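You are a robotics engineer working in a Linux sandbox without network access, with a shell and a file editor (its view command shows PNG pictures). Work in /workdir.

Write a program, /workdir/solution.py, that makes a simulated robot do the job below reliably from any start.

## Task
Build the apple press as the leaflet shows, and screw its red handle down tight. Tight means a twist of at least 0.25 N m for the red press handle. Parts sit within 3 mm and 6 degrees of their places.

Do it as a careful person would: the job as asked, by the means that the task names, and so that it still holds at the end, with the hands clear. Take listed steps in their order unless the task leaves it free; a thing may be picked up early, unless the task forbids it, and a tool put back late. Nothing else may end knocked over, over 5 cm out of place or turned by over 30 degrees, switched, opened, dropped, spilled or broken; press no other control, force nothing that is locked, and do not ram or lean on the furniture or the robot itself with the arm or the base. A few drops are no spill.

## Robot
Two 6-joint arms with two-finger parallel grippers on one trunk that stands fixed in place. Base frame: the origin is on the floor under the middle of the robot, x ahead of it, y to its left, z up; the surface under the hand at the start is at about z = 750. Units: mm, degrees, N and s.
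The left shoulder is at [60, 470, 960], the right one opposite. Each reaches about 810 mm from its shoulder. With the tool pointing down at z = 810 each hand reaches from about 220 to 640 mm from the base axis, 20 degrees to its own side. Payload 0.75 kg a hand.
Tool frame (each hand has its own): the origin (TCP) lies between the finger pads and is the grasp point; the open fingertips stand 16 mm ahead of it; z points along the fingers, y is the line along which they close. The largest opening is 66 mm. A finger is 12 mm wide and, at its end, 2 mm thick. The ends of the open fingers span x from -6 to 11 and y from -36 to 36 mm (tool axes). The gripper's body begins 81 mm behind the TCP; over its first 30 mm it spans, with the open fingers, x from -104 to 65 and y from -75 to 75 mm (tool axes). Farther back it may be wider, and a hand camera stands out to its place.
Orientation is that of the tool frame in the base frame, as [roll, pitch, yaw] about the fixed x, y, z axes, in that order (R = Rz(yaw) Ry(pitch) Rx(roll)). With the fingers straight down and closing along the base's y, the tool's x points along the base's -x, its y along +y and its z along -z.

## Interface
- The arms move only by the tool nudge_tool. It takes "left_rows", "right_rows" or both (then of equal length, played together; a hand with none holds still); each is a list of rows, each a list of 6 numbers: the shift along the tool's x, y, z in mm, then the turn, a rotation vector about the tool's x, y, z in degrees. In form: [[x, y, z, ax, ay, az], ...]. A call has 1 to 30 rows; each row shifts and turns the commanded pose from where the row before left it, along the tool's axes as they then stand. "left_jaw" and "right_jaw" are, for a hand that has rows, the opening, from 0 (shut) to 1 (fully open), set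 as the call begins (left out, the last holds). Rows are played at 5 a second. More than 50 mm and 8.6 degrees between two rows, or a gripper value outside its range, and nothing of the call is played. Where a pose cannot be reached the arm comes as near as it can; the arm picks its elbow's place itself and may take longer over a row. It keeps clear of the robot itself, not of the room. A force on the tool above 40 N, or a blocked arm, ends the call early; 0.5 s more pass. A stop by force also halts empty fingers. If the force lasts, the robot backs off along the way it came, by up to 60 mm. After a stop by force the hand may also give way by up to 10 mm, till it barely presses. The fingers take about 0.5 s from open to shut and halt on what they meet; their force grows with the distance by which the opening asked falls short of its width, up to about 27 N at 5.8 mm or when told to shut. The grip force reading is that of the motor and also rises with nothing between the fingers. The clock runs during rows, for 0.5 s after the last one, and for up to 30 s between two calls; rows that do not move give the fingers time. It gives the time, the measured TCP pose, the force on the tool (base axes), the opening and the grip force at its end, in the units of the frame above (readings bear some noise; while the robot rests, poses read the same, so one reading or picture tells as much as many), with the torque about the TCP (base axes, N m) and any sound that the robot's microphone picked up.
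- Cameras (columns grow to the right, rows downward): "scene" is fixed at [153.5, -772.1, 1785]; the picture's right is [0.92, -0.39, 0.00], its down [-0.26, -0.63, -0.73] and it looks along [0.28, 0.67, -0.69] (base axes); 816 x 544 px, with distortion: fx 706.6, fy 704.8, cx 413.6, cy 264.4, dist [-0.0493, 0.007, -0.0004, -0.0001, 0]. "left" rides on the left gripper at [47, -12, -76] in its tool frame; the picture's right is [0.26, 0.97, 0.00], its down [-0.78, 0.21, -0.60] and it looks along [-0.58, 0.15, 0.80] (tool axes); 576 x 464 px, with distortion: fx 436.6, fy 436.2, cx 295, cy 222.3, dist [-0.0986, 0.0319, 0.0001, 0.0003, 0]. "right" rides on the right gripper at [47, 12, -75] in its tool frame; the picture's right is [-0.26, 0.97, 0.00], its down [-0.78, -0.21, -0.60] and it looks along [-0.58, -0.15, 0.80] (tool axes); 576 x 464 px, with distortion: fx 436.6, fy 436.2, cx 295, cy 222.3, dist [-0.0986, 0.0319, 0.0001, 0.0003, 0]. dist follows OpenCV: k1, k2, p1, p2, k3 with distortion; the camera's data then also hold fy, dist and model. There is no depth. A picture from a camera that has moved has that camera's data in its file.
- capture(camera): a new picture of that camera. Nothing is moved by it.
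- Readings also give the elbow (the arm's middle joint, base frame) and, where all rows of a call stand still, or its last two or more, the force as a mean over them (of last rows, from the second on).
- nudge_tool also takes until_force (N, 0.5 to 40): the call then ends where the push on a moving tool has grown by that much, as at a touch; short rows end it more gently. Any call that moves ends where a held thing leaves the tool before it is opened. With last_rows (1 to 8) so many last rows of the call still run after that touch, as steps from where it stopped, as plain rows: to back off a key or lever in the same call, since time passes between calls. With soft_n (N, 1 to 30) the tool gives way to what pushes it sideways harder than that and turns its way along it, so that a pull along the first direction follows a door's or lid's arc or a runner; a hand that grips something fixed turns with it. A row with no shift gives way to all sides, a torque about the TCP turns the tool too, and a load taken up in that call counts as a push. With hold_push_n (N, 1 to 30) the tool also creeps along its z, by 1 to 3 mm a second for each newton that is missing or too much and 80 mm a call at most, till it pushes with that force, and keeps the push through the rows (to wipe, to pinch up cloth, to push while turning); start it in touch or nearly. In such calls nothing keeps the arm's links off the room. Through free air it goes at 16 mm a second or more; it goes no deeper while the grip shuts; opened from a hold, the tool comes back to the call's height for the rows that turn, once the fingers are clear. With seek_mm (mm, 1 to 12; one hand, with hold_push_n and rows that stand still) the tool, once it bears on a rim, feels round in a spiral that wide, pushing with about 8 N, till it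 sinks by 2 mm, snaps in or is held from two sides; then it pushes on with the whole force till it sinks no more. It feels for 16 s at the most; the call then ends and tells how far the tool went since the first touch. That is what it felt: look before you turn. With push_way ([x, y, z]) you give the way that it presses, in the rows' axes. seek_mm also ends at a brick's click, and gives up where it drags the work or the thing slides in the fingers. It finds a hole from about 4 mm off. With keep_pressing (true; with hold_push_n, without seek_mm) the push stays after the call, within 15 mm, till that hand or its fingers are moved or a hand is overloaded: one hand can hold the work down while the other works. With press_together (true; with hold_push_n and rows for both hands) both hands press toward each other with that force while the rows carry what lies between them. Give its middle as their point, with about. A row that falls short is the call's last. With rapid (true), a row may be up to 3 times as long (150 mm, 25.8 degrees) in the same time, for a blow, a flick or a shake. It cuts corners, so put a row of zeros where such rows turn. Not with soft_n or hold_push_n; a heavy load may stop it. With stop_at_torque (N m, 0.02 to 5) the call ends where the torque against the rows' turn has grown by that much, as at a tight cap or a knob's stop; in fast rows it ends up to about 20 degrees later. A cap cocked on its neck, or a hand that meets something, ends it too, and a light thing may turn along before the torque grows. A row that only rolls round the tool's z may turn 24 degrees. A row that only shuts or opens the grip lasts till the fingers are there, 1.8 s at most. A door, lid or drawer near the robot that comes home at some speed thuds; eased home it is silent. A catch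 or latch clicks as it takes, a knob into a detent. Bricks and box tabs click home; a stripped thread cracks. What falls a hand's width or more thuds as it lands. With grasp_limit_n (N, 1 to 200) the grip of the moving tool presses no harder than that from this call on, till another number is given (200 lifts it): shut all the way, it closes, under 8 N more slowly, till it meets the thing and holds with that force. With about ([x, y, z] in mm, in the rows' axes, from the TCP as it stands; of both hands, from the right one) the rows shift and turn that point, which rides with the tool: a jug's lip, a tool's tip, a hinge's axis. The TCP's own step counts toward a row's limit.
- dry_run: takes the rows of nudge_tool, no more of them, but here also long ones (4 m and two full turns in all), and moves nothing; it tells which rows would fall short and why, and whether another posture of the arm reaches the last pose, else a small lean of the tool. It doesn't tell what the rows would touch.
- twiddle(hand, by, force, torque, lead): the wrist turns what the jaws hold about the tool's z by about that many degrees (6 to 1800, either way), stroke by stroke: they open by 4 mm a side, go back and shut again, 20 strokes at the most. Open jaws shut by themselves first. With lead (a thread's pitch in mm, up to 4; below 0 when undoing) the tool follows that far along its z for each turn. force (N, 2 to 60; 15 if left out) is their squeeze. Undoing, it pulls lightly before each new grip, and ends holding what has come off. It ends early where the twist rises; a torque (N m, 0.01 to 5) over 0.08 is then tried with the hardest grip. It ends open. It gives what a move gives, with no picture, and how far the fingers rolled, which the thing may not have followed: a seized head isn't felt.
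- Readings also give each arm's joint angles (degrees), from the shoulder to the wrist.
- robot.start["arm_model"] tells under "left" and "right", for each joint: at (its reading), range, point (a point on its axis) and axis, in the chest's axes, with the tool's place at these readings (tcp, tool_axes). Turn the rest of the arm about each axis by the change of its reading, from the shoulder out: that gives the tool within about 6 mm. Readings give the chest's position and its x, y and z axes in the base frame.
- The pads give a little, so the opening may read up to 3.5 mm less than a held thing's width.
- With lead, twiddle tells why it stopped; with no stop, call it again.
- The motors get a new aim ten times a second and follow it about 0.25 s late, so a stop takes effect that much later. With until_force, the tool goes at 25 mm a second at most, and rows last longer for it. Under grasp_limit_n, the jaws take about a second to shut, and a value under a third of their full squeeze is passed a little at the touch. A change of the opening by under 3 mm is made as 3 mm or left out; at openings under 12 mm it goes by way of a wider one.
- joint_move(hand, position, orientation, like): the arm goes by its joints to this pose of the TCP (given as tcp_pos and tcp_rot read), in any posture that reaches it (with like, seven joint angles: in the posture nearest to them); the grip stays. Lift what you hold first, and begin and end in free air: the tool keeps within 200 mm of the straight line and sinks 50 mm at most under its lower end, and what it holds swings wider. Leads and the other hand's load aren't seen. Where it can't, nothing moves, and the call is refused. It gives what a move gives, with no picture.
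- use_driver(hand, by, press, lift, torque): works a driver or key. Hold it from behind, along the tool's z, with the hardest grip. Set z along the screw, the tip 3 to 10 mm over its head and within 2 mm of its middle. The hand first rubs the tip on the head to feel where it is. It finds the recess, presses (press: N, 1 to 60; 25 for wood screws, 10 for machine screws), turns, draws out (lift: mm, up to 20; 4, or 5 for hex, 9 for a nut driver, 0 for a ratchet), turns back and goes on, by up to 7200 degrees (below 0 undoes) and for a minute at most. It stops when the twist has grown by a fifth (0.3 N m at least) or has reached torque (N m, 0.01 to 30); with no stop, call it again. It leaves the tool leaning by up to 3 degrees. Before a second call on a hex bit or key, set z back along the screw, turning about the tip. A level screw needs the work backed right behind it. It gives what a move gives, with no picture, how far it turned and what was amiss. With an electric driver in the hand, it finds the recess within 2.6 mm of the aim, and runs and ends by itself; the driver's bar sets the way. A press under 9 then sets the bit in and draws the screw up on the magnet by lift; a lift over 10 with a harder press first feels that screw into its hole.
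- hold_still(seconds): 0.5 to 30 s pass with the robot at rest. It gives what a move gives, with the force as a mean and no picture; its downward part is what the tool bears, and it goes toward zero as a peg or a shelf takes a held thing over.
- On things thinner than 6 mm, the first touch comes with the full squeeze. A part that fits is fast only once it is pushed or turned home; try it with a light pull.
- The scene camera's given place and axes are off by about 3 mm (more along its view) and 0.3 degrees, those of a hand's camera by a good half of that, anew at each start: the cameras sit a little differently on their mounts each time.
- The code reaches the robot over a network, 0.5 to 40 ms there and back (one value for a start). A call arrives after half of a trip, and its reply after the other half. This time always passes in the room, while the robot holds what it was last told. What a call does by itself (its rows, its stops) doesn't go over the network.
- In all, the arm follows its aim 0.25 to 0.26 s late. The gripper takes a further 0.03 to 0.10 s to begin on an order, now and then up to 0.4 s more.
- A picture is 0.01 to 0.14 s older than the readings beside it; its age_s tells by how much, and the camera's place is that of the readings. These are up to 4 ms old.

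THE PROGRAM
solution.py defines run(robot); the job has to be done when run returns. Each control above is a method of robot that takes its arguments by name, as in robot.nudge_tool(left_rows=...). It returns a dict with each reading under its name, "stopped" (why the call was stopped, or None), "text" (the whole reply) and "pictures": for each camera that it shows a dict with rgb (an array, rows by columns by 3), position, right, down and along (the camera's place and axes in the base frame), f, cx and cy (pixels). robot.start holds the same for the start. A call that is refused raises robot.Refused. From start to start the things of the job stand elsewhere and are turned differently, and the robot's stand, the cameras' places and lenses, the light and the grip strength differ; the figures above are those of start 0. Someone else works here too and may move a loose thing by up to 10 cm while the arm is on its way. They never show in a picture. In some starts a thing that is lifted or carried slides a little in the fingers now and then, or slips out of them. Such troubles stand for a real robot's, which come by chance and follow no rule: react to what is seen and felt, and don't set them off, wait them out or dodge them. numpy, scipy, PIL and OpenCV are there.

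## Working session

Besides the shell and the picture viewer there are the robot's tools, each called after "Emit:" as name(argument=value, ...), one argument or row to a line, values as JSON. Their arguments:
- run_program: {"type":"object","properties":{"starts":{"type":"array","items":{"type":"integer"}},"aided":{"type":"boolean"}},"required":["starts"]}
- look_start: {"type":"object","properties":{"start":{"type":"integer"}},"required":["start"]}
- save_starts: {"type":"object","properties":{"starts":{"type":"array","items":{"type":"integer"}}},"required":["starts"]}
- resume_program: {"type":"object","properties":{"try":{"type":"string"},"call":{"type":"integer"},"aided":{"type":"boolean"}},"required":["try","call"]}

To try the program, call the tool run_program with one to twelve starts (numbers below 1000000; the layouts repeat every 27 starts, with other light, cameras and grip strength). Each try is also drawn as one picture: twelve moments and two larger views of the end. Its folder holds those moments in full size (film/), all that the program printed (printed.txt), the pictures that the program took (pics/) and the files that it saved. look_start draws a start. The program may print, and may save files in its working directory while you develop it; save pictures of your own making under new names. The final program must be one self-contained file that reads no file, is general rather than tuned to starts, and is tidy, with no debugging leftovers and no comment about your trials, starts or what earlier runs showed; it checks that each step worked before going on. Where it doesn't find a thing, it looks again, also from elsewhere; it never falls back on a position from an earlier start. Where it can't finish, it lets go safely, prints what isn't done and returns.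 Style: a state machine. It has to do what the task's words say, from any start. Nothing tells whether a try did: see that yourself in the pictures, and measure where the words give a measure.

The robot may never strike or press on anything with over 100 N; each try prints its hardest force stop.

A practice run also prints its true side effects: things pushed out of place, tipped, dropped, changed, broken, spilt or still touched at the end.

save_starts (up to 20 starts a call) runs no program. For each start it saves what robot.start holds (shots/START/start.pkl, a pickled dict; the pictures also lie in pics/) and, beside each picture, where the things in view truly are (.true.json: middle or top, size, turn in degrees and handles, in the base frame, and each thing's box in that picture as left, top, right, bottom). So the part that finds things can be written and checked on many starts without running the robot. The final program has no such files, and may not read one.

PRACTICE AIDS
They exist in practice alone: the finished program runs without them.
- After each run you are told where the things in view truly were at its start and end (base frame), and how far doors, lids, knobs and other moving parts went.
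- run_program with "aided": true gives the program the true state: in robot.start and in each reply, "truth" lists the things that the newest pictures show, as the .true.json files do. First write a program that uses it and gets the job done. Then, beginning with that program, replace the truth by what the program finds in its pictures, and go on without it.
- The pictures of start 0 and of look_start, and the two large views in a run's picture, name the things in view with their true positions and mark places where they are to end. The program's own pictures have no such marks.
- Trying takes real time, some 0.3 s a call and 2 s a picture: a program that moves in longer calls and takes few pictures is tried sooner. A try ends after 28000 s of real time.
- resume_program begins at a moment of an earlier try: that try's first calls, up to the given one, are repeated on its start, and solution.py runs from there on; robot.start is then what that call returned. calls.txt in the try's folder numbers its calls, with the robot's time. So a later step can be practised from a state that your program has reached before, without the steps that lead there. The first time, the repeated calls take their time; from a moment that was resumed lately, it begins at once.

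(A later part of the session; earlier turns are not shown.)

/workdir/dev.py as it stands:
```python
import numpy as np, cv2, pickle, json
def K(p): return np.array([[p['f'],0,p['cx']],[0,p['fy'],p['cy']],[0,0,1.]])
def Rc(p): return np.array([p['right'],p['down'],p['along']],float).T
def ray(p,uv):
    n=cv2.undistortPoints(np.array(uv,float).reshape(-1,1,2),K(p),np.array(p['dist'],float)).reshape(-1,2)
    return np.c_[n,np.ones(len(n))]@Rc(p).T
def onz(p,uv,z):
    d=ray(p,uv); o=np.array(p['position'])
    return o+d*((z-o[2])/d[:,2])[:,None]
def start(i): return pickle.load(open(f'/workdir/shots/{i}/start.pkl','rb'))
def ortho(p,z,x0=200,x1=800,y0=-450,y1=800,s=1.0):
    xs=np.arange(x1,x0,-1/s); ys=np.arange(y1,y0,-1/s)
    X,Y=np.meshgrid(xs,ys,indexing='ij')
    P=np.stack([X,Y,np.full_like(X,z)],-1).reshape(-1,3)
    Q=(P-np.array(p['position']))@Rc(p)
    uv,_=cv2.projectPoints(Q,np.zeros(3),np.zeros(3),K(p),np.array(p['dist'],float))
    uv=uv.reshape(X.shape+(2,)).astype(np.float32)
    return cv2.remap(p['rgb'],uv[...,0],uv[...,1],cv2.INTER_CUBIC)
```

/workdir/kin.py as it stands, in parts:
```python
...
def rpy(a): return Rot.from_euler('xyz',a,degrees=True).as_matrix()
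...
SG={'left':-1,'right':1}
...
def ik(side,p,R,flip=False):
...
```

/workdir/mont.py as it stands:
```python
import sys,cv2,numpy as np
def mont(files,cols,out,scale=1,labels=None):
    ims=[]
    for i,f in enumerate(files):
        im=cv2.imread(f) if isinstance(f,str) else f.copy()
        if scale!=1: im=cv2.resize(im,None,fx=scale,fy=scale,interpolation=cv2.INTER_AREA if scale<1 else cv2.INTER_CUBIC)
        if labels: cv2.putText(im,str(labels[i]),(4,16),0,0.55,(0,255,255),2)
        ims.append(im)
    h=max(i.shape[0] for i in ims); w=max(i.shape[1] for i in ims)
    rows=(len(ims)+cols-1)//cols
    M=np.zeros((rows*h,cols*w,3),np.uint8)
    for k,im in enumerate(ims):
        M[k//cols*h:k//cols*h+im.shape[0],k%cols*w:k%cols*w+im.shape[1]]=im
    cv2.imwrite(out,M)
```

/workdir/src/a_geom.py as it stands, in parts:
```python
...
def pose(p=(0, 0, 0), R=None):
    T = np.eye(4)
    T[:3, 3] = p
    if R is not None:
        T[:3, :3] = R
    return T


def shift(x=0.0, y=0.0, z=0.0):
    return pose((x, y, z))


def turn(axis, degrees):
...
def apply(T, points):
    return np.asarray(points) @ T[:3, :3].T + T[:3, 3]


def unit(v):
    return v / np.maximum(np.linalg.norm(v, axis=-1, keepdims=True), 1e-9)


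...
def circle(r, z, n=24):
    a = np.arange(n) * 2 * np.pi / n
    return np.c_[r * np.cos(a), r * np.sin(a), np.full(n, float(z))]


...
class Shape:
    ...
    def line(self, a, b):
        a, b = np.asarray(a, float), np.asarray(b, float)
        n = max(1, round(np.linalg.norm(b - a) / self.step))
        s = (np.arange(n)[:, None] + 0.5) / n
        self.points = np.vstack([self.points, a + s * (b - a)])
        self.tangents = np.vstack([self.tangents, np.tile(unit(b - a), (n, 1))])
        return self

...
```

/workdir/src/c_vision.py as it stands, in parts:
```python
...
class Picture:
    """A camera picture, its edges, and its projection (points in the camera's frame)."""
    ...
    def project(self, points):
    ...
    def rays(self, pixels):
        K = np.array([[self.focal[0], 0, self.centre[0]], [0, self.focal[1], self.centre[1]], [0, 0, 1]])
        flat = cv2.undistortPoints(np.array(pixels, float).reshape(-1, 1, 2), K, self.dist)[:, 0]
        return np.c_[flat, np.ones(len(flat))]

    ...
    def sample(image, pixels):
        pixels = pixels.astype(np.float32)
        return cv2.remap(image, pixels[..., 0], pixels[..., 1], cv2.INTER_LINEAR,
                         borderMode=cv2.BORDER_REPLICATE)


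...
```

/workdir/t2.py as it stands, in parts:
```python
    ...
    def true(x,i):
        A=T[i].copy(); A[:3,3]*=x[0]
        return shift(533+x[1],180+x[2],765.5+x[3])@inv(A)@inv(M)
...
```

View /workdir/v/a.png

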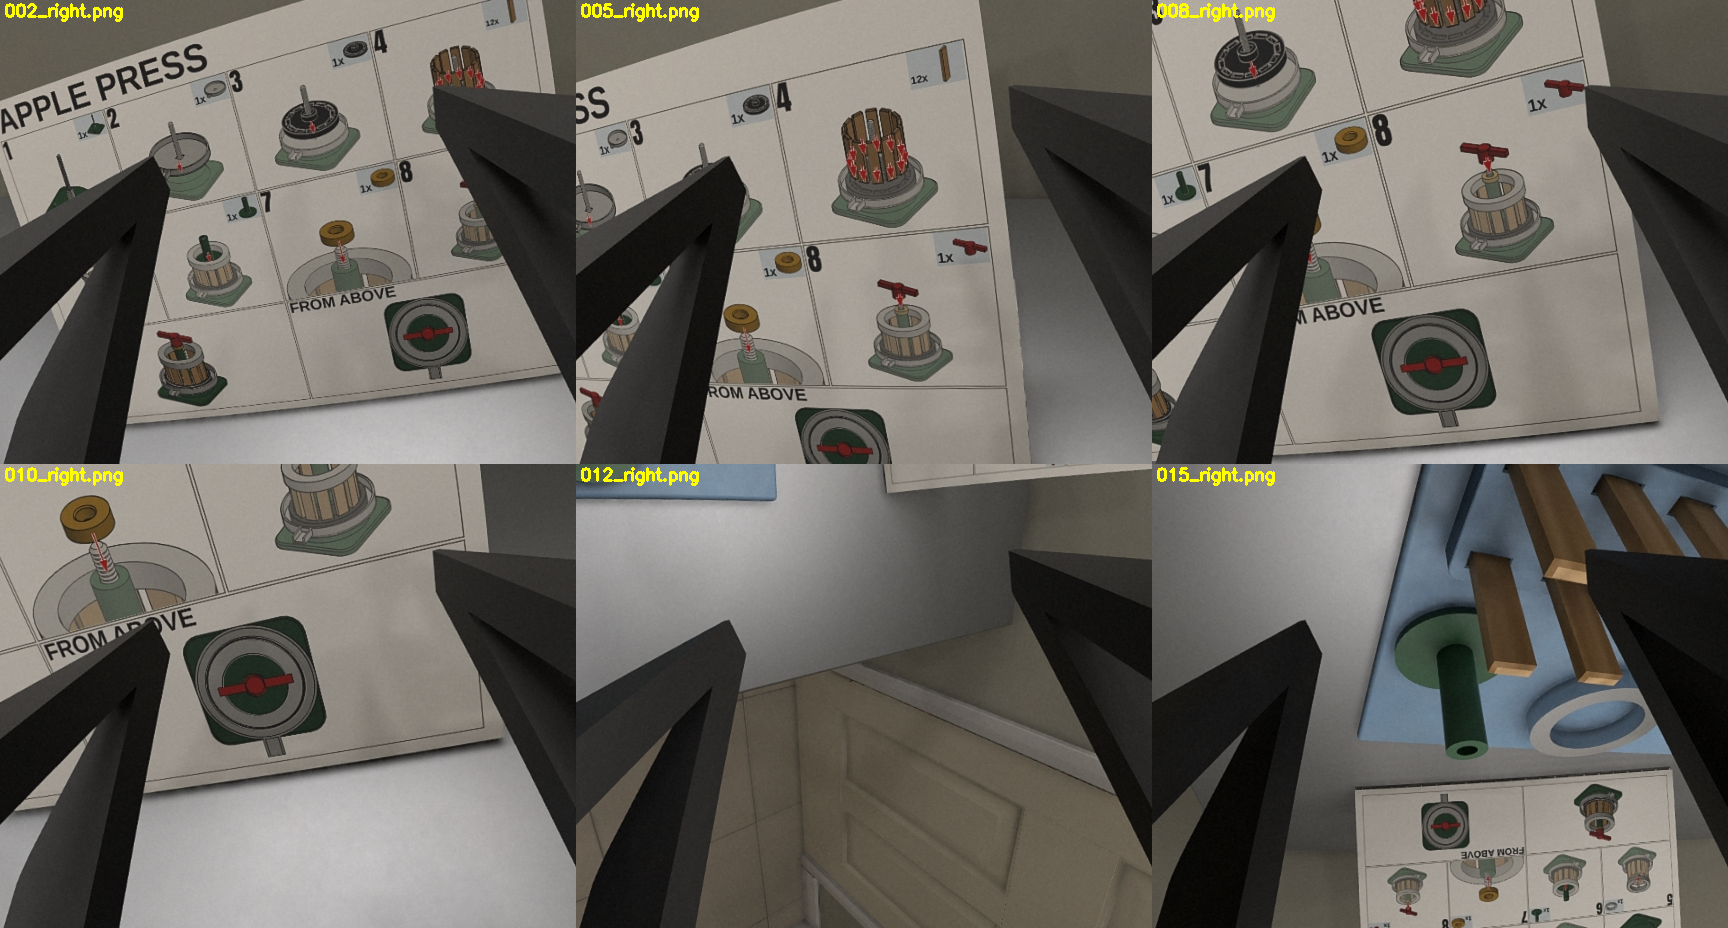

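```bash
cd /workdir && cat > t7.py <<'E'
from devv import *
from kin import rpy
L=pickle.load(open('runs/007_start5/log.pkl','rb'))
J=[l for l in L if l['name']=='jaw']
print(J[0]['r'].keys()); print(J[0]['r']['text']); print({k:v for k,v in J[0]['pic'].items() if k!='rgb'})
pic=Picture(J[0]['pic']); r=J[0]['r']
tool=pose(r['left_tcp_pos'],rpy(r['left_tcp_rot'])); M=inv(tool)@pic.told; print(M)
def tri(obs,sg):
    A=[];b=[]
    for w,uv in obs:
        d=unit(M[:3,:3]@pic.rays([uv])[0]); o=M[:3,3]-[0,sg*w/2,0]
        P=np.eye(3)-np.outer(d,d); A.append(P); b.append(P@o)
    x,res=np.linalg.lstsq(np.vstack(A),np.hstack(b),rcond=None)[:2]; return x,res
print(tri([(65.9,(154,82)),(33,(231,100)),(19.8,(261,108)),(9.9,(283,112))],-1))
print(tri([(65.9,(151,123)),(33,(224,138))],-1))
print(tri([(65.9,(441,155)),(33,(375,137)),(19.8,(349,130)),(9.9,(327,124))],1))
print(tri([(65.9,(425,188)),(33,(360,173)),(19.8,(335,167)),(9.9,(314,162))],1))
L6=pickle.load(open('runs/006_start0/log.pkl','rb'))[0][:5]
mont([np.clip(l['pic']['rgb'][...,::-1]*2.0,0,255).astype(np.uint8) for l in L6]+[np.clip(J[0]['pic']['rgb'][...,::-1]*2.,0,255).astype(np.uint8)],3,'v/a.png')
E
python3 t7.py
```

```text
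dict_keys(['stopped', 'text', 't', 'left_tcp_pos', 'left_tcp_rot', 'left_wrist_force', 'left_mean force', 'left_wrist_torque', 'left_gripper_width', 'left_grip_force', 'left_joint angles', 'left_elbow', 'right_tcp_pos', 'right_tcp_rot', 'right_wrist_force', 'right_mean force', 'right_wrist_torque', 'right_gripper_width', 'right_grip_force', 'right_joint angles', 'right_elbow', "left joints allow a turn about the tool's z of", 'chest position', 'chest axes', 'pictures'])
t: 6.0
left_tcp_pos: [441.6, 606.0, 951.0]
left_tcp_rot: [173.3, -18.2, 51.4]
left_wrist_force: [0.7, -0.6, 1.0]
left_mean force: [0.04, -0.25, 1.6]
left_wrist_torque: [-0.09, 0.07, 0.04]
left_gripper_width: 65.9
left_grip_force: 0.1
left_joint angles: [-17.5, 1.0, 0.0, 112.4, -5.9, 47.8, -144.0]
left_elbow: [122.1, 489.9, 1259.0]
right_tcp_pos: [299.5, -348.8, 994.8]
right_tcp_rot: [-179.5, -1.1, -179.8]
right_wrist_force: [2.3, 1.1, 0.2]
right_mean force: [2.48, 1.52, 0.49]
right_wrist_torque: [0.01, 0.08, 0.0]
right_gripper_width: 65.9
right_grip_force: 0.1
right_joint angles: [26.8, -14.7, 0.0, 118.4, 0.1, 77.6, 26.5]
right_elbow: [43.0, -478.1, 1265.0]
left joints allow a turn about the tool's z of: [30.0, -320.0]
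chest position: [-0.1, -0.0, 960.2]
chest axes: [[1.0, 0.0, 0.0], [0.0, 1.0, 0.0], [0.0, 0.0, 1.0]]
{'position': array([ 438.1,  636.1, 1035.2]), 'right': array([ 0.88, -0.44,  0.19]), 'down': array([-0.47, -0.81,  0.34]), 'along': array([ 0.  , -0.39, -0.92]), 'f': 436.6, 'cx': 295.0, 'cy': 222.3, 'fy': 436.2, 'dist': array([-0.1 ,  0.03,  0.  ,  0.  ,  0.  ]), 'model': 'radial', 'age_s': 0.12}
[[  0.26  -0.78  -0.58  46.57]
 [  0.97   0.21   0.15 -12.81]
 [ -0.    -0.6    0.8  -75.33]
 [  0.     0.     0.     1.  ]]
(array([ 9.98, -0.78, 14.57]), array([0.05]))
(array([ 0.56, -0.69, 14.59]), array([0.06]))
(array([ 9.54, -0.52, 15.08]), array([0.13]))
(array([ 0.43, -0.94, 13.83]), array([0.1]))
```

View /workdir/v/a.png

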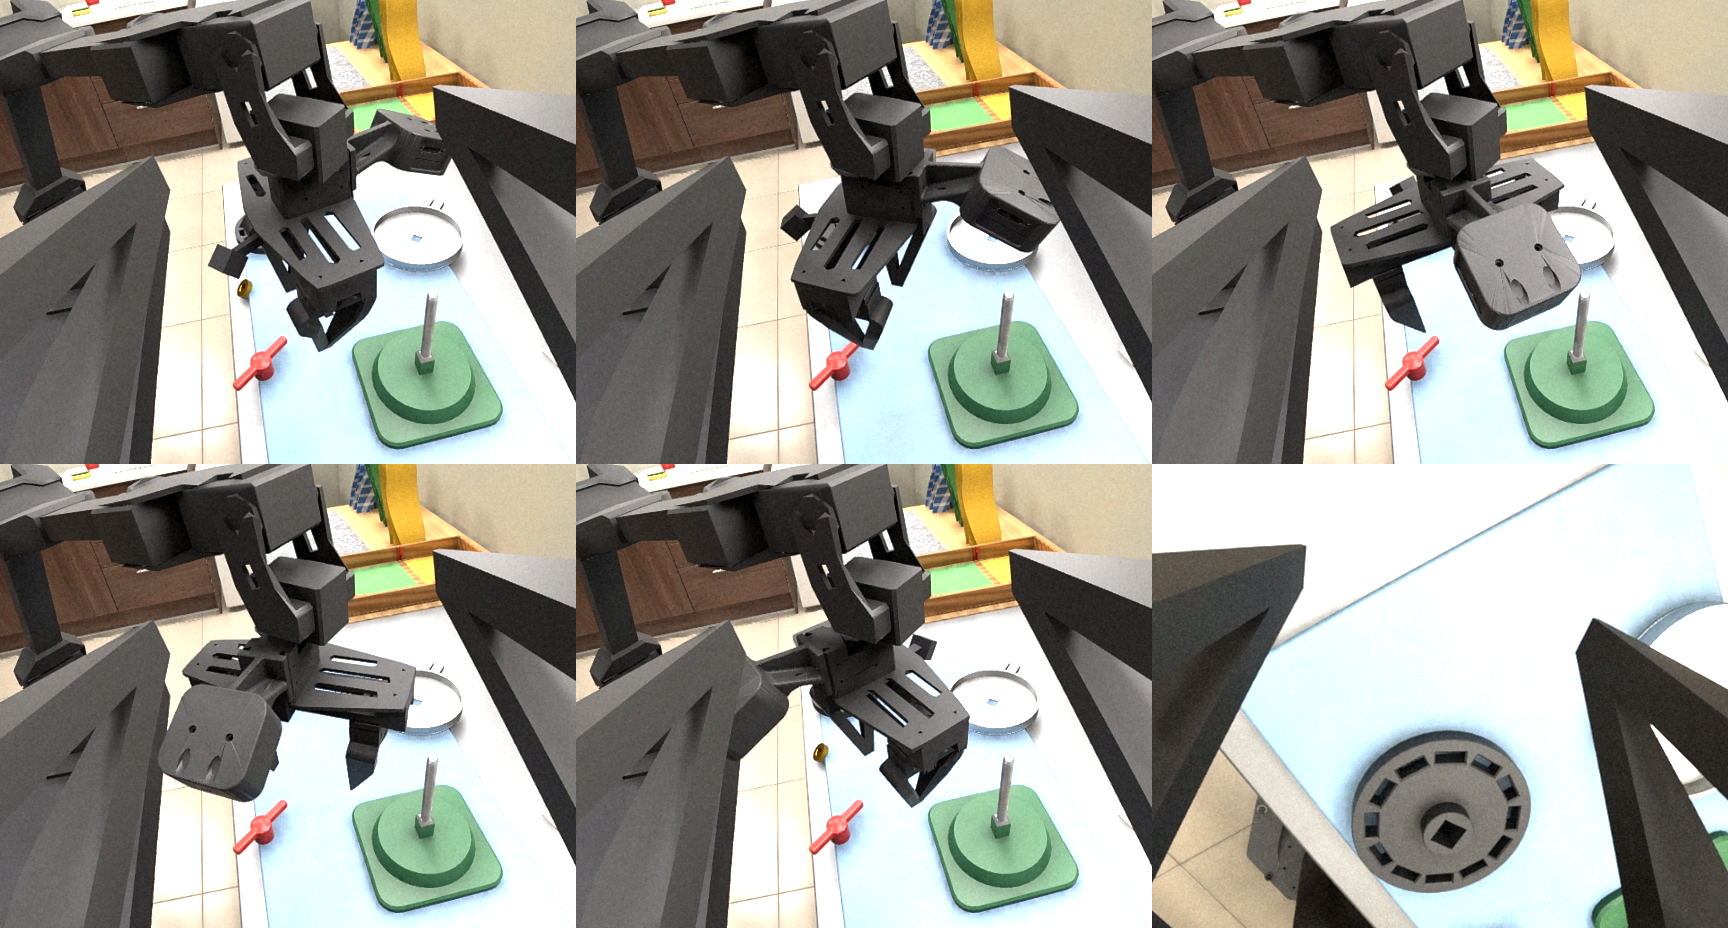

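```bash
cd /workdir && cat > t7b.py <<'E'
from devv import *
L=pickle.load(open('runs/007_start5/log.pkl','rb'))
J=[l for l in L if l['name']=='jaw']
ims=[]
for l in (J[0],J[1],J[2],J[4]):
    im=cv2.GaussianBlur(l['pic']['rgb'][...,::-1].astype(np.float32),(0,0),0.8)
    im=(np.clip(im/70,0,1)**0.7*255).astype(np.uint8)
    im=cv2.resize(im,None,fx=1.5,fy=1.5,interpolation=cv2.INTER_CUBIC)
    for u in range(0,576,50):
        cv2.line(im,(int(u*1.5),0),(int(u*1.5),8),(0,0,255)); cv2.putText(im,str(u),(int(u*1.5)+2,18),0,0.4,(0,0,255))
        cv2.line(im,(0,int(u*1.5)),(8,int(u*1.5)),(0,0,255)); cv2.putText(im,str(u),(10,int(u*1.5)+4),0,0.4,(0,0,255))
    ims.append(im)
mont(ims,2,'v/a.png')
E
python3 t7b.py
```

```text
(no output)
```

View /workdir/v/a.png

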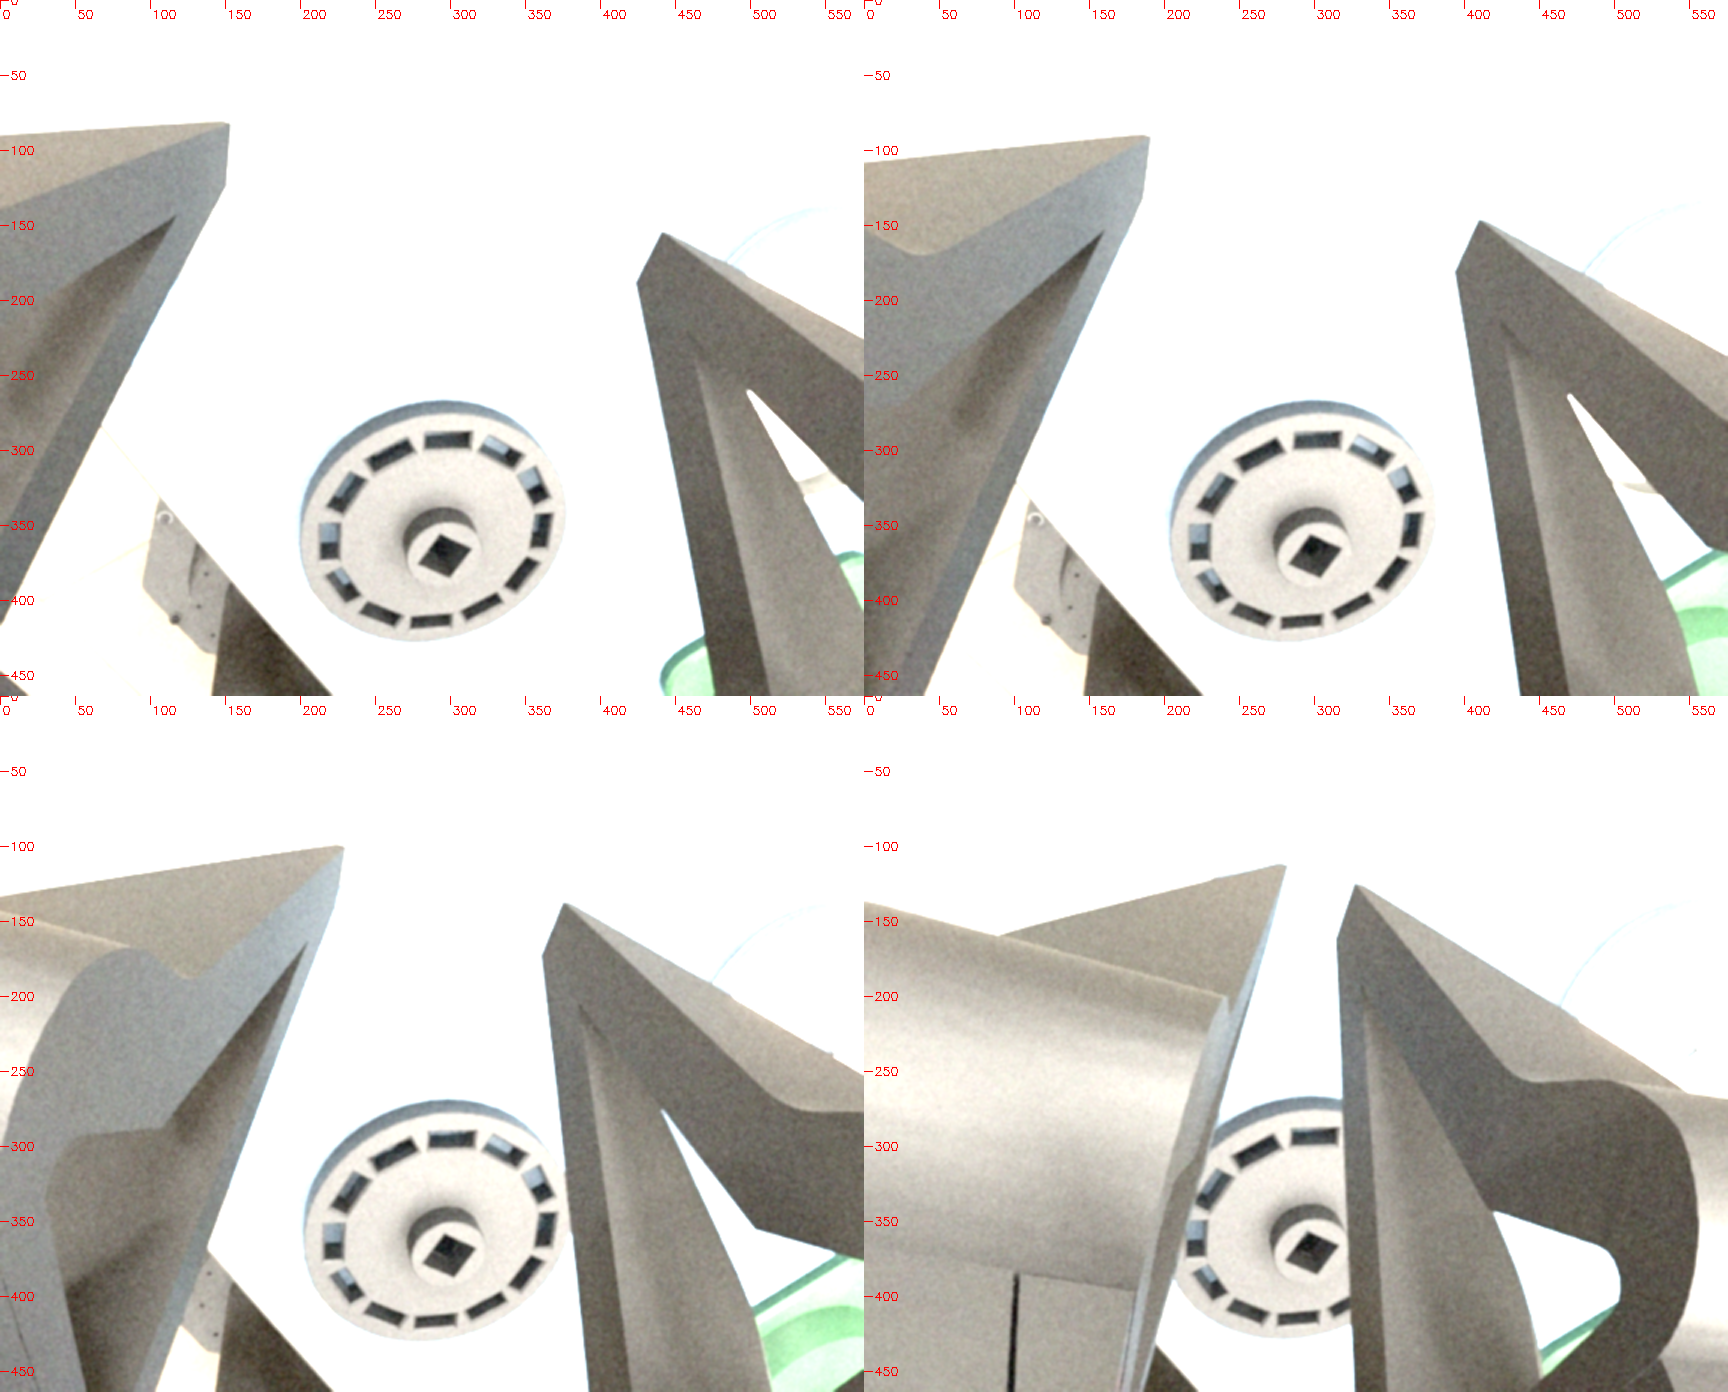

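```bash
cd /workdir && cat >> t7.py <<'E'
def ony(uv,y):
    d=M[:3,:3]@pic.rays([uv])[0]; o=M[:3,3]; return o+d*(y-o[1])/d[1]
f=lambda x,y,k=0,j=0:((x-864*k)/1.5,(y-696*j)/1.5)
print('inner face y+ 33')
for p in [(566,904),(542,956),(589,1392),(768,1092),(800,1110),(864,1112),(581,1006)]: print(ony(f(*p,0,1),16.5-0.7))
print('9.9')
for p in [(1357,885),(1337,940),(1351,1392),(1505,1068),(1530,1080),(1600,1080),(1680,1135),(1698,1220),(1660,1355)]: print(ony(f(*p,1,1),4.95-0.7))
print('66')
for p in [(663,233),(636,283),(717,696),(864,380)]: print(ony(f(*p),33-0.7))
for p in [(230,124),(226,184),(0,622),(0,208)]: print(ony(f(*p),-33-0.7))
def plane(w,sg,a,b):
    d=pic.rays([a,b])@M[:3,:3].T; n=unit(np.cross(*d)); o=M[:3,3]-[0,sg*w/2-0.7,0]; n=n*[1,sg,1]; o=o*[1,sg,1]; return np.r_[n,n@o]
P=np.array([plane(65.9,-1,f(222,122),f(0,135)),plane(49.9,-1,f(1142,135,1),f(864,162,1)),plane(33,-1,f(338,846,0,1),f(0,896,0,1)),plane(9.9,-1,f(1280,864,1,1),f(998,936,1,1)),
 plane(65.9,1,f(668,234),f(864,338)),plane(33,1,f(570,904,0,1),f(864,1072,0,1)),plane(9.9,1,f(1361,885,1,1),f(1686,1088,1,1))])
for z in (15,0,-20,-40):
    print(z,np.linalg.lstsq(P[:,:2],P[:,3]-P[:,2]*z,rcond=None)[:2])
E
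python3 t7.py | tail -32
```

```text
(array([ 0.43, -0.94, 13.83]), array([0.1]))
inner face y+ 33
[10.15 15.8  12.97]
[ 0.15 15.8  14.28]
[ -9.1  15.8 -48.7]
[ 24.12  15.8  -43.37]
[ 25.54  15.8  -46.57]
[ 29.03  15.8  -50.3 ]
[ 6.29 15.8  -8.25]
9.9
[10.64  4.25 11.95]
[ 0.64  4.25 13.21]
[ -3.98   4.25 -52.03]
[ 26.42   4.25 -46.97]
[ 27.95   4.25 -49.71]
[ 32.03   4.25 -54.26]
[ 34.06   4.25 -59.5 ]
[ 32.94   4.25 -62.36]
[ 28.9    4.25 -64.97]
66
[ 9.69 32.3  14.16]
[-0.09 32.3  14.63]
[-12.71  32.3  -45.71]
[ 20.95  32.3  -33.38]
[ 10.09 -33.7   13.78]
[  0.5  -33.7   14.43]
[ -6.42 -33.7  -50.59]
[ 24.55 -33.7  -41.61]
15 (array([9.34, 1.93]), array([0.05]))
0 (array([12.59,  8.04]), array([0.02]))
-20 (array([16.93, 16.2 ]), array([0.01]))
-40 (array([21.26, 24.36]), array([0.02]))
```

```bash
cd /workdir && cat > t8.py <<'E'
from devv import *
from kin import fk,ik,rpy,SG
from dev import onz,start
def frames(q,s=-1):
    F=[shift(60,-470*s,960)@turn('z',s*q[0])]
    F.append(F[-1]@turn('y',q[1])); F.append(F[-1]@shift(60,0,300)@turn('y',q[2]))
    F.append(F[-1]@shift(0,0,300)@turn('z',s*q[3])); F.append(F[-1]@turn('y',q[4])); F.append(F[-1]@turn('z',s*q[5])@shift(0,0,200))
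    return F
def torques(q,s):
    F=frames(q,s); 
    masses=[(1,F[1]@[20,0,200,1],0.8),(2,F[2]@[0,0,130,1],0.35),(3,F[3]@[0,0,-50,1],0.4),(4,F[4]@[0,0,45,1],0.12),(5,F[5]@[-25,0,-100,1],0.6)]
    t=np.zeros(6)
    for j in range(6):
        ax=F[j][:3,'zyyzyz'[j]=='y' and 1 or 2]*(1 if 'zyyzyz'[j]=='y' else s)
        for l,p,m in masses:
            if l>=j: t[j]+=ax@np.cross(p[:3]-F[j][:3,3],[0,0,-9.81*m])/1000
    return t
sets={'0':pickle.load(open('runs/006_start0/log.pkl','rb'))[0],'2':pickle.load(open('runs/006_start2/log.pkl','rb'))[0],'5':pickle.load(open('runs/007_start5/log.pkl','rb'))}
for k,L in sets.items():
  for side in ('left','right'):
    X=[];Y=[];G=[];Q=[]
    for l in L:
        if l.get('side')!=side or 'p' not in l: continue
        r=l['r']; s=SG[side]; qr=np.delete(r[side+'_joint angles'],2)
        fl=qr[4]<0
        q=ik(side,r[side+'_tcp_pos'],rpy(r[side+'_tcp_rot']),fl); qc=ik(side,l['p'],l['R'],fl)
        if q is None: continue
        F=frames(q,s); f=np.array(r[side+'_wrist_force']); m=np.array(r[side+'_wrist_torque'])
        t=[]
        for j in range(6):
            ax=F[j][:3,1] if 'zyyzyz'[j]=='y' else s*F[j][:3,2]
            t.append(ax@(m+np.cross(F[5][:3,3]-F[j][:3,3],f)/1000))
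        X.append(q-qc);Y.append(t);G.append(torques(q,s));Q.append(q)
    X,Y,G,Q=map(np.array,(X,Y,G,Q))
    if len(X)<10: continue
    print(k,side,len(X))
    D=np.sign(np.diff(Q,axis=0,prepend=Q[:1]))
    for j in range(6):
        A=np.c_[X[:,j],G[:,j],np.ones(len(X))]; c=np.linalg.lstsq(A,Y[:,j],rcond=None)[0]
        B=np.c_[D[:,j],G[:,j],np.ones(len(X))]; ok=np.abs(np.diff(Q[:,j],prepend=Q[0,j]))>2; 
        c2=np.linalg.lstsq(B[ok],X[ok,j],rcond=None)[0]
        print('  j',j,'tau=K*lag+a*G+b',c,'res',(A@c-Y[:,j]).std().round(3),'| lag=h*dir+g*G+b',c2,'res',np.median(np.abs(B@c2-X[:,j])[ok]).round(3),'G',G[:,j].min().round(1),G[:,j].max().round(1))
p=start(0)['pictures']['scene']
for z in (833,800): print(onz(p,[(190,183),(0,213),(270,430),(322,543)],z))
E
python3 t8.py
```

```text
0 left 47
  j 0 tau=K*lag+a*G+b [0.05 0.   0.05] res 0.424 | lag=h*dir+g*G+b [-0.09  0.    0.01] res 0.059 G 0.0 0.0
  j 1 tau=K*lag+a*G+b [ 0.25  0.15 -0.94] res 0.375 | lag=h*dir+g*G+b [-0.68  0.13  0.1 ] res 0.099 G 3.3 8.1
  j 2 tau=K*lag+a*G+b [ 1.79 -0.3   0.23] res 0.472 | lag=h*dir+g*G+b [-0.45  0.16 -0.07] res 0.099 G 3.2 3.9
  j 3 tau=K*lag+a*G+b [-0.06  0.13  0.  ] res 0.165 | lag=h*dir+g*G+b [-0.23  0.7  -0.05] res 0.177 G -0.6 0.5
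  j 4 tau=K*lag+a*G+b [-0.96  0.72  0.16] res 0.641 | lag=h*dir+g*G+b [-0.21  0.49 -0.02] res 0.127 G -0.3 0.4
  j 5 tau=K*lag+a*G+b [ 0.    0.16 -0.  ] res 0.02 | lag=h*dir+g*G+b [-0.19  0.62  0.01] res 0.113 G -0.1 0.1
0 right 16
  j 0 tau=K*lag+a*G+b [ 0.8   0.   -0.07] res 0.132 | lag=h*dir+g*G+b [-0.07  0.   -0.02] res 0.041 G 0.0 0.0
  j 1 tau=K*lag+a*G+b [-0.11  0.09 -0.22] res 0.172 | lag=h*dir+g*G+b [-0.76  0.18 -0.18] res 0.075 G 4.5 8.4
  j 2 tau=K*lag+a*G+b [ 2.33 -1.12  2.8 ] res 0.338 | lag=h*dir+g*G+b [-0.51  0.34 -0.69] res 0.116 G 3.3 3.6
  j 3 tau=K*lag+a*G+b [ 0.33  0.09 -0.04] res 0.086 | lag=h*dir+g*G+b [-0.14  0.07  0.05] res 0.095 G -0.3 0.2
  j 4 tau=K*lag+a*G+b [-1.88 -7.86  0.28] res 0.608 | lag=h*dir+g*G+b [-0.2  -0.65 -0.03] res 0.138 G -0.0 0.1
  j 5 tau=K*lag+a*G+b [-0.    0.63 -0.  ] res 0.019 | lag=h*dir+g*G+b [-0.26  1.18 -0.02] res 0.129 G -0.0 0.0
2 left 47
  j 0 tau=K*lag+a*G+b [0.59 0.   0.01] res 0.466 | lag=h*dir+g*G+b [-0.08  0.    0.01] res 0.075 G 0.0 0.0
  j 1 tau=K*lag+a*G+b [ 0.26  0.12 -0.65] res 0.483 | lag=h*dir+g*G+b [-0.75  0.14  0.04] res 0.111 G 3.3 8.1
  j 2 tau=K*lag+a*G+b [ 1.69 -0.99  2.94] res 0.634 | lag=h*dir+g*G+b [-0.48 -0.06  0.66] res 0.139 G 3.2 3.9
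  j 3 tau=K*lag+a*G+b [-0.02  0.27 -0.01] res 0.169 | lag=h*dir+g*G+b [-0.27  0.81 -0.09] res 0.123 G -0.6 0.5
  j 4 tau=K*lag+a*G+b [-0.69  0.32  0.18] res 0.695 | lag=h*dir+g*G+b [-0.23  0.74  0.01] res 0.197 G -0.2 0.4
  j 5 tau=K*lag+a*G+b [-0.01  0.26  0.  ] res 0.021 | lag=h*dir+g*G+b [-0.19 -0.38  0.03] res 0.14 G -0.1 0.1
2 right 16
  j 0 tau=K*lag+a*G+b [ 0.35  0.   -0.02] res 0.184 | lag=h*dir+g*G+b [-0.15  0.    0.01] res 0.058 G 0.0 0.0
  j 1 tau=K*lag+a*G+b [-0.32  0.14 -0.33] res 0.239 | lag=h*dir+g*G+b [-0.73  0.2  -0.27] res 0.05 G 4.5 8.5
  j 2 tau=K*lag+a*G+b [ 2.05 -0.98  2.76] res 0.85 | lag=h*dir+g*G+b [-0.41  0.85 -2.57] res 0.074 G 3.3 3.6
  j 3 tau=K*lag+a*G+b [ 0.06  0.02 -0.02] res 0.091 | lag=h*dir+g*G+b [-0.24  0.62  0.02] res 0.141 G -0.3 0.2
  j 4 tau=K*lag+a*G+b [-0.85 -9.28  0.47] res 0.604 | lag=h*dir+g*G+b [-0.23 -0.5   0.05] res 0.082 G -0.0 0.1
  j 5 tau=K*lag+a*G+b [-0.03 -0.26  0.  ] res 0.015 | lag=h*dir+g*G+b [-0.22 16.26  0.04] res 0.139 G -0.0 0.0
5 left 30
  j 0 tau=K*lag+a*G+b [0.04 0.   0.07] res 0.277 | lag=h*dir+g*G+b [-0.15  0.    0.03] res 0.049 G 0.0 0.0
  j 1 tau=K*lag+a*G+b [ 0.46  0.01 -0.2 ] res 0.392 | lag=h*dir+g*G+b [-0.41  0.16 -0.22] res 0.262 G 2.4 8.2
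  j 2 tau=K*lag+a*G+b [ 1.95 -0.13 -0.1 ] res 0.262 | lag=h*dir+g*G+b [-0.4   0.03  0.19] res 0.151 G 1.9 3.5
  j 3 tau=K*lag+a*G+b [-0.02  0.07 -0.  ] res 0.137 | lag=h*dir+g*G+b [-0.22  1.9  -0.15] res 0.201 G -0.1 0.3
  j 4 tau=K*lag+a*G+b [-1.31  1.13  0.15] res 0.374 | lag=h*dir+g*G+b [-0.21  0.55  0.06] res 0.102 G -0.4 0.2
  j 5 tau=K*lag+a*G+b [ 0.01 -0.53 -0.01] res 0.026 | lag=h*dir+g*G+b [-0.36  5.72  0.14] res 0.2 G -0.1 0.0
5 right 21
  j 0 tau=K*lag+a*G+b [ 0.55  0.   -0.16] res 0.476 | lag=h*dir+g*G+b [-0.08  0.   -0.  ] res 0.054 G 0.0 0.0
  j 1 tau=K*lag+a*G+b [ 0.17  0.05 -0.5 ] res 0.565 | lag=h*dir+g*G+b [-0.64  0.17 -0.39] res 0.465 G 4.8 9.2
  j 2 tau=K*lag+a*G+b [ 1.48 -0.19 -0.01] res 0.423 | lag=h*dir+g*G+b [-0.63  0.19 -0.2 ] res 0.131 G 2.7 3.8
  j 3 tau=K*lag+a*G+b [-0.15 -0.05 -0.02] res 0.12 | lag=h*dir+g*G+b [-0.21  0.52 -0.09] res 0.14 G -0.4 0.1
  j 4 tau=K*lag+a*G+b [-1.71  1.5   0.02] res 0.755 | lag=h*dir+g*G+b [-0.25  0.02  0.06] res 0.188 G -0.3 0.4
  j 5 tau=K*lag+a*G+b [ 0.02 -0.11 -0.  ] res 0.027 | lag=h*dir+g*G+b [-0.15  4.49 -0.01] res 0.166 G -0.0 0.1
[[ 181.81  600.81  833.  ]
 [-221.28  655.24  833.  ]
 [ 186.58 -105.54  833.  ]
 [ 206.67 -314.42  833.  ]]
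[[ 182.79  648.4   800.  ]
 [-234.27  704.72  800.  ]
 [ 187.72  -82.43  800.  ]
 [ 208.51 -298.56  800.  ]]
```

```bash
cd /workdir && python3 -c "
from dev import *
for i in (0,1,7,21):
    s=start(i); print(s['chest position'], json.dumps(s['arm_model']['left'])[:1500] if i<2 else s['arm_model']['left'].keys())
print(s.keys())
p=s['pictures']['left']; print(repr(p['position']),repr(p['right']),p['dist'],s['left_tcp_pos'],s['left_tcp_rot'])
np.set_printoptions(precision=6); print(p['right'],p['position'])
"
```

```text
[-0.0, -0.2, 959.9] {"at": [23.37, -0.68, 0.0, 88.87, 0.06, 92.62, 23.25], "range": [[-175.0, 175.0], [-104.0, 70.0], [0.0, 0.0], [2.0, 178.0], [-175.0, 175.0], [-105.0, 126.0], [-175.0, 175.0]], "point": [[60.0, 470.0, -48.0], [60.0, 470.0, 0.0], [60.0, 470.0, 0.0], [111.4, 447.8, 300.7], [294.9, 368.5, 307.0], [386.7, 328.8, 310.2], [385.2, 329.3, 205.4]], "axis": [[0.0, 0.0, -1.0], [0.3967, 0.918, 0.0], [0.0, 0.0, 0.0], [0.3967, 0.918, 0.0], [-0.9175, 0.3965, -0.0316], [0.3967, 0.918, -0.001], [0.0134, -0.0047, 0.9999]], "slides": [false, false, false, false, false, false, false], "tcp": [384.1, 329.8, 110.4], "tool_axes": [[-0.9999, 0.0013, 0.0126], [0.0014, 1.0, 0.0047], [-0.0126, 0.0047, -0.9999]]}
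[-0.0, 0.0, 960.0] {"at": [27.75, -5.62, 0.0, 101.18, -0.08, 85.29, 27.58], "range": [[-175.0, 175.0], [-104.0, 70.0], [0.0, 0.0], [2.0, 178.0], [-175.0, 175.0], [-105.0, 126.0], [-175.0, 175.0]], "point": [[60.0, 470.0, -48.0], [60.0, 470.0, 0.0], [60.0, 470.0, 0.0], [86.4, 456.1, 304.4], [262.6, 363.4, 285.0], [350.7, 317.0, 275.3], [349.4, 317.9, 170.6]], "axis": [[0.0, 0.0, -1.0], [0.4657, 0.885, 0.0], [0.0, 0.0, 0.0], [0.4657, 0.885, 0.0], [-0.8808, 0.4635, 0.0969], [0.4658, 0.8849, 0.0013], [0.0126, -0.0081, 0.9999]], "slides": [false, false, false, false, false, false, false], "tcp": [348.2, 318.7, 75.6], "tool_axes": [[-0.9999, 0.0023, 0.0118], [0.0024, 1.0, 0.0081], [-0.0118, 0.0081, -0.9999]]}
[-0.1, 0.1, 960.1] dict_keys(['at', 'range', 'point', 'axis', 'slides', 'tcp', 'tool_axes'])
[-0.3, 0.0, 960.0] dict_keys(['at', 'range', 'point', 'axis', 'slides', 'tcp', 'tool_axes'])
dict_keys(['stopped', 'text', 't', 'left_tcp_pos', 'left_tcp_rot', 'left_wrist_force', 'left_wrist_torque', 'left_gripper_width', 'left_grip_force', 'left_joint angles', 'left_elbow', 'right_tcp_pos', 'right_tcp_rot', 'right_wrist_force', 'right_wrist_torque', 'right_gripper_width', 'right_grip_force', 'right_joint angles', 'right_elbow', 'chest position', 'chest axes', 'pictures', 'arm_model'])
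array([ 322.2,  182.4, 1083.8]) array([-0.2537,  0.9672,  0.0118]) [-0.0986  0.0319  0.0001  0.0003  0.    ] [368.1, 195.7, 1008.1] [179.5, -0.7, 179.9]
[-0.2537  0.9672  0.0118] [ 322.2  182.4 1083.8]
```

```bash
cd /workdir && timeout 500 python3 t3.py; cat > t9.py <<'E'
from devv import *
from dev import start
core={'steel juice pan':circle(35,4,8),'black slotted floor':circle(38,16,8),'beech stave':np.array([[0,0,z] for z in (40,55,70,80.)]),'steel hoop':circle(52,19,8),'green press piston':np.vstack([circle(30,7,6),[[0,0,50],[0,0,70]]])}
out={}
for i in range(40):
    s=start(i); pic=Picture(s['pictures']['scene']); tr=json.load(open(f'shots/{i}/pics/000_scene.true.json'))['things']
    for t in tr:
        if t['name'] not in core: print(i,t); continue
        c=np.array(t['centre']); c[2]=762
        px=pic.project(apply(inv(pic.told),core[t['name']]+c)); v=np.median(Picture.sample(pic.smooth,px[None])[0],axis=0)+8
        out.setdefault(t['name'],[]).append([np.log(v[0]/v[1]),np.log(v[1]/v[2]),np.log(v.mean()/(np.median(pic.smooth)+8)),v.mean()])
for k,v in out.items(): print(k,len(v),'\n',np.percentile(v,[3,20,50,80,97],axis=0).T)
E
python3 t9.py
```

```text
(0, 0, 0) rms [0.24 0.24 0.41 0.42 0.33 0.09] scale 0.9909 W [ 4.46  0.99 -3.23] mount [-0.03  0.78  2.5   0.13  0.03  0.01] 
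   off [-0.13  0.56 -0.46  0.04 -0.62  2.77] comp [0. 0. 0. 0. 0. 0.] play [0. 0. 0. 0. 0. 0.] dir [0. 0. 0. 0. 0. 0.]
(1, 0, 0) rms [0.33 0.34 0.67 0.25 0.25 0.1 ] scale 0.9884 W [ 5.25  0.68 -8.23] mount [-0.36 -0.18  6.99  0.23  0.04  0.03] 
   off [-0.14  0.89 -1.39  0.03 -0.75  2.76] comp [-0.   -0.04  0.28  1.02  0.32  1.27] play [0. 0. 0. 0. 0. 0.] dir [0. 0. 0. 0. 0. 0.]
(1, 1, 0) rms [0.32 0.38 0.65 0.24 0.25 0.11] scale 0.9881 W [ 5.32  0.62 -8.69] mount [-0.37 -0.2   7.3   0.23  0.04  0.03] 
   off [-0.14  0.87 -1.28  0.03 -0.78  2.76] comp [ 0.   -0.04  0.26  0.93  0.24  0.08] play [-0.    0.02 -0.03  0.01  0.01  0.25] dir [0. 0. 0. 0. 0. 0.]
(1, 1, 1) rms [0.33 0.38 0.63 0.23 0.24 0.11] scale 0.9894 W [ 5.46  0.67 -9.11] mount [-0.37 -0.26  7.19  0.22  0.05  0.04] 
   off [-0.16  0.84 -1.3   0.03 -0.78  2.74] comp [-0.   -0.04  0.27  0.84  0.21  0.09] play [-0.    0.02 -0.03  0.04  0.02  0.26] dir [ 0.01  0.    0.02 -0.01  0.    0.02]
(0, 0, 0) rms [0.26 0.25 0.49 0.49 0.43 0.08] scale 0.9911 W [ 0.11  0.53 -1.84] mount [ 1.82 -0.19  3.2  -0.05  0.11  0.07] 
   off [ 0.03  0.24 -0.14 -0.05 -0.04 -5.4 ] comp [0. 0. 0. 0. 0. 0.] play [0. 0. 0. 0. 0. 0.] dir [0. 0. 0. 0. 0. 0.]
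(1, 0, 0) rms [0.41 0.43 0.74 0.24 0.3  0.1 ] scale 0.9863 W [ 0.38  0.21 -8.92] mount [ 1.71 -1.25  9.83  0.14  0.13  0.08] 
   off [ 0.03  0.52 -1.09 -0.04 -0.22 -5.41] comp [ 0.   -0.04  0.32  1.53  0.61  1.63] play [0. 0. 0. 0. 0. 0.] dir [0. 0. 0. 0. 0. 0.]
(1, 1, 0) rms [0.39 0.47 0.72 0.23 0.29 0.11] scale 0.9858 W [ 0.41  0.19 -9.49] mount [ 1.72 -1.27 10.2   0.14  0.12  0.08] 
   off [ 0.03  0.51 -1.   -0.03 -0.26 -5.41] comp [ 0.   -0.04  0.31  1.52  0.46  0.06] play [ 0.    0.01 -0.03 -0.02  0.02  0.3 ] dir [0. 0. 0. 0. 0. 0.]
(1, 1, 1) rms [0.37 0.47 0.7  0.22 0.28 0.11] scale 0.9873 W [  0.5    0.24 -10.02] mount [ 1.73 -1.36 10.1   0.13  0.13  0.09] 
   off [ 0.    0.46 -1.08 -0.02 -0.25 -5.43] comp [-0.   -0.03  0.34  1.38  0.39  0.07] play [ 0.    0.01 -0.03  0.03  0.03  0.32] dir [ 0.02  0.01  0.02 -0.02  0.    0.03]
[ 0.    3.34  3.16 -0.55 -0.25 -0.08] [0.   8.12 3.88 0.47 0.35 0.07]
steel juice pan 40 
 [[ -0.05  -0.02  -0.     0.02   0.03]
 [ -0.05  -0.02  -0.     0.02   0.05]
 [  0.43   0.71   0.83   0.93   1.02]
 [165.16 193.89 236.08 261.67 262.51]]
black slotted floor 40 
 [[ -0.06  -0.02   0.     0.03   0.06]
 [ -0.06  -0.04  -0.01   0.03   0.07]
 [ -1.28  -0.41  -0.2   -0.02   0.07]
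 [ 29.45  68.23  80.17  99.91 120.21]]
beech stave 480 
 [[ -0.06   0.09   0.17   0.23   0.27]
 [ -0.05   0.12   0.26   0.34   0.4 ]
 [ -0.53  -0.31  -0.12   0.02   0.18]
 [ 60.76  71.43  82.98 112.76 142.18]]
steel hoop 40 
 [[ -0.07  -0.03  -0.01   0.02   0.04]
 [ -0.09  -0.03  -0.01   0.01   0.07]
 [ -0.14   0.09   0.63   0.71   0.83]
 [ 76.85 105.64 189.84 224.41 250.92]]
green press piston 40 
 [[ -0.46  -0.38  -0.23  -0.18  -0.06]
 [  0.03   0.12   0.17   0.27   0.4 ]
 [ -0.73  -0.44  -0.23  -0.1   -0.03]
 [ 42.95  59.18  81.54  99.29 114.  ]]
```

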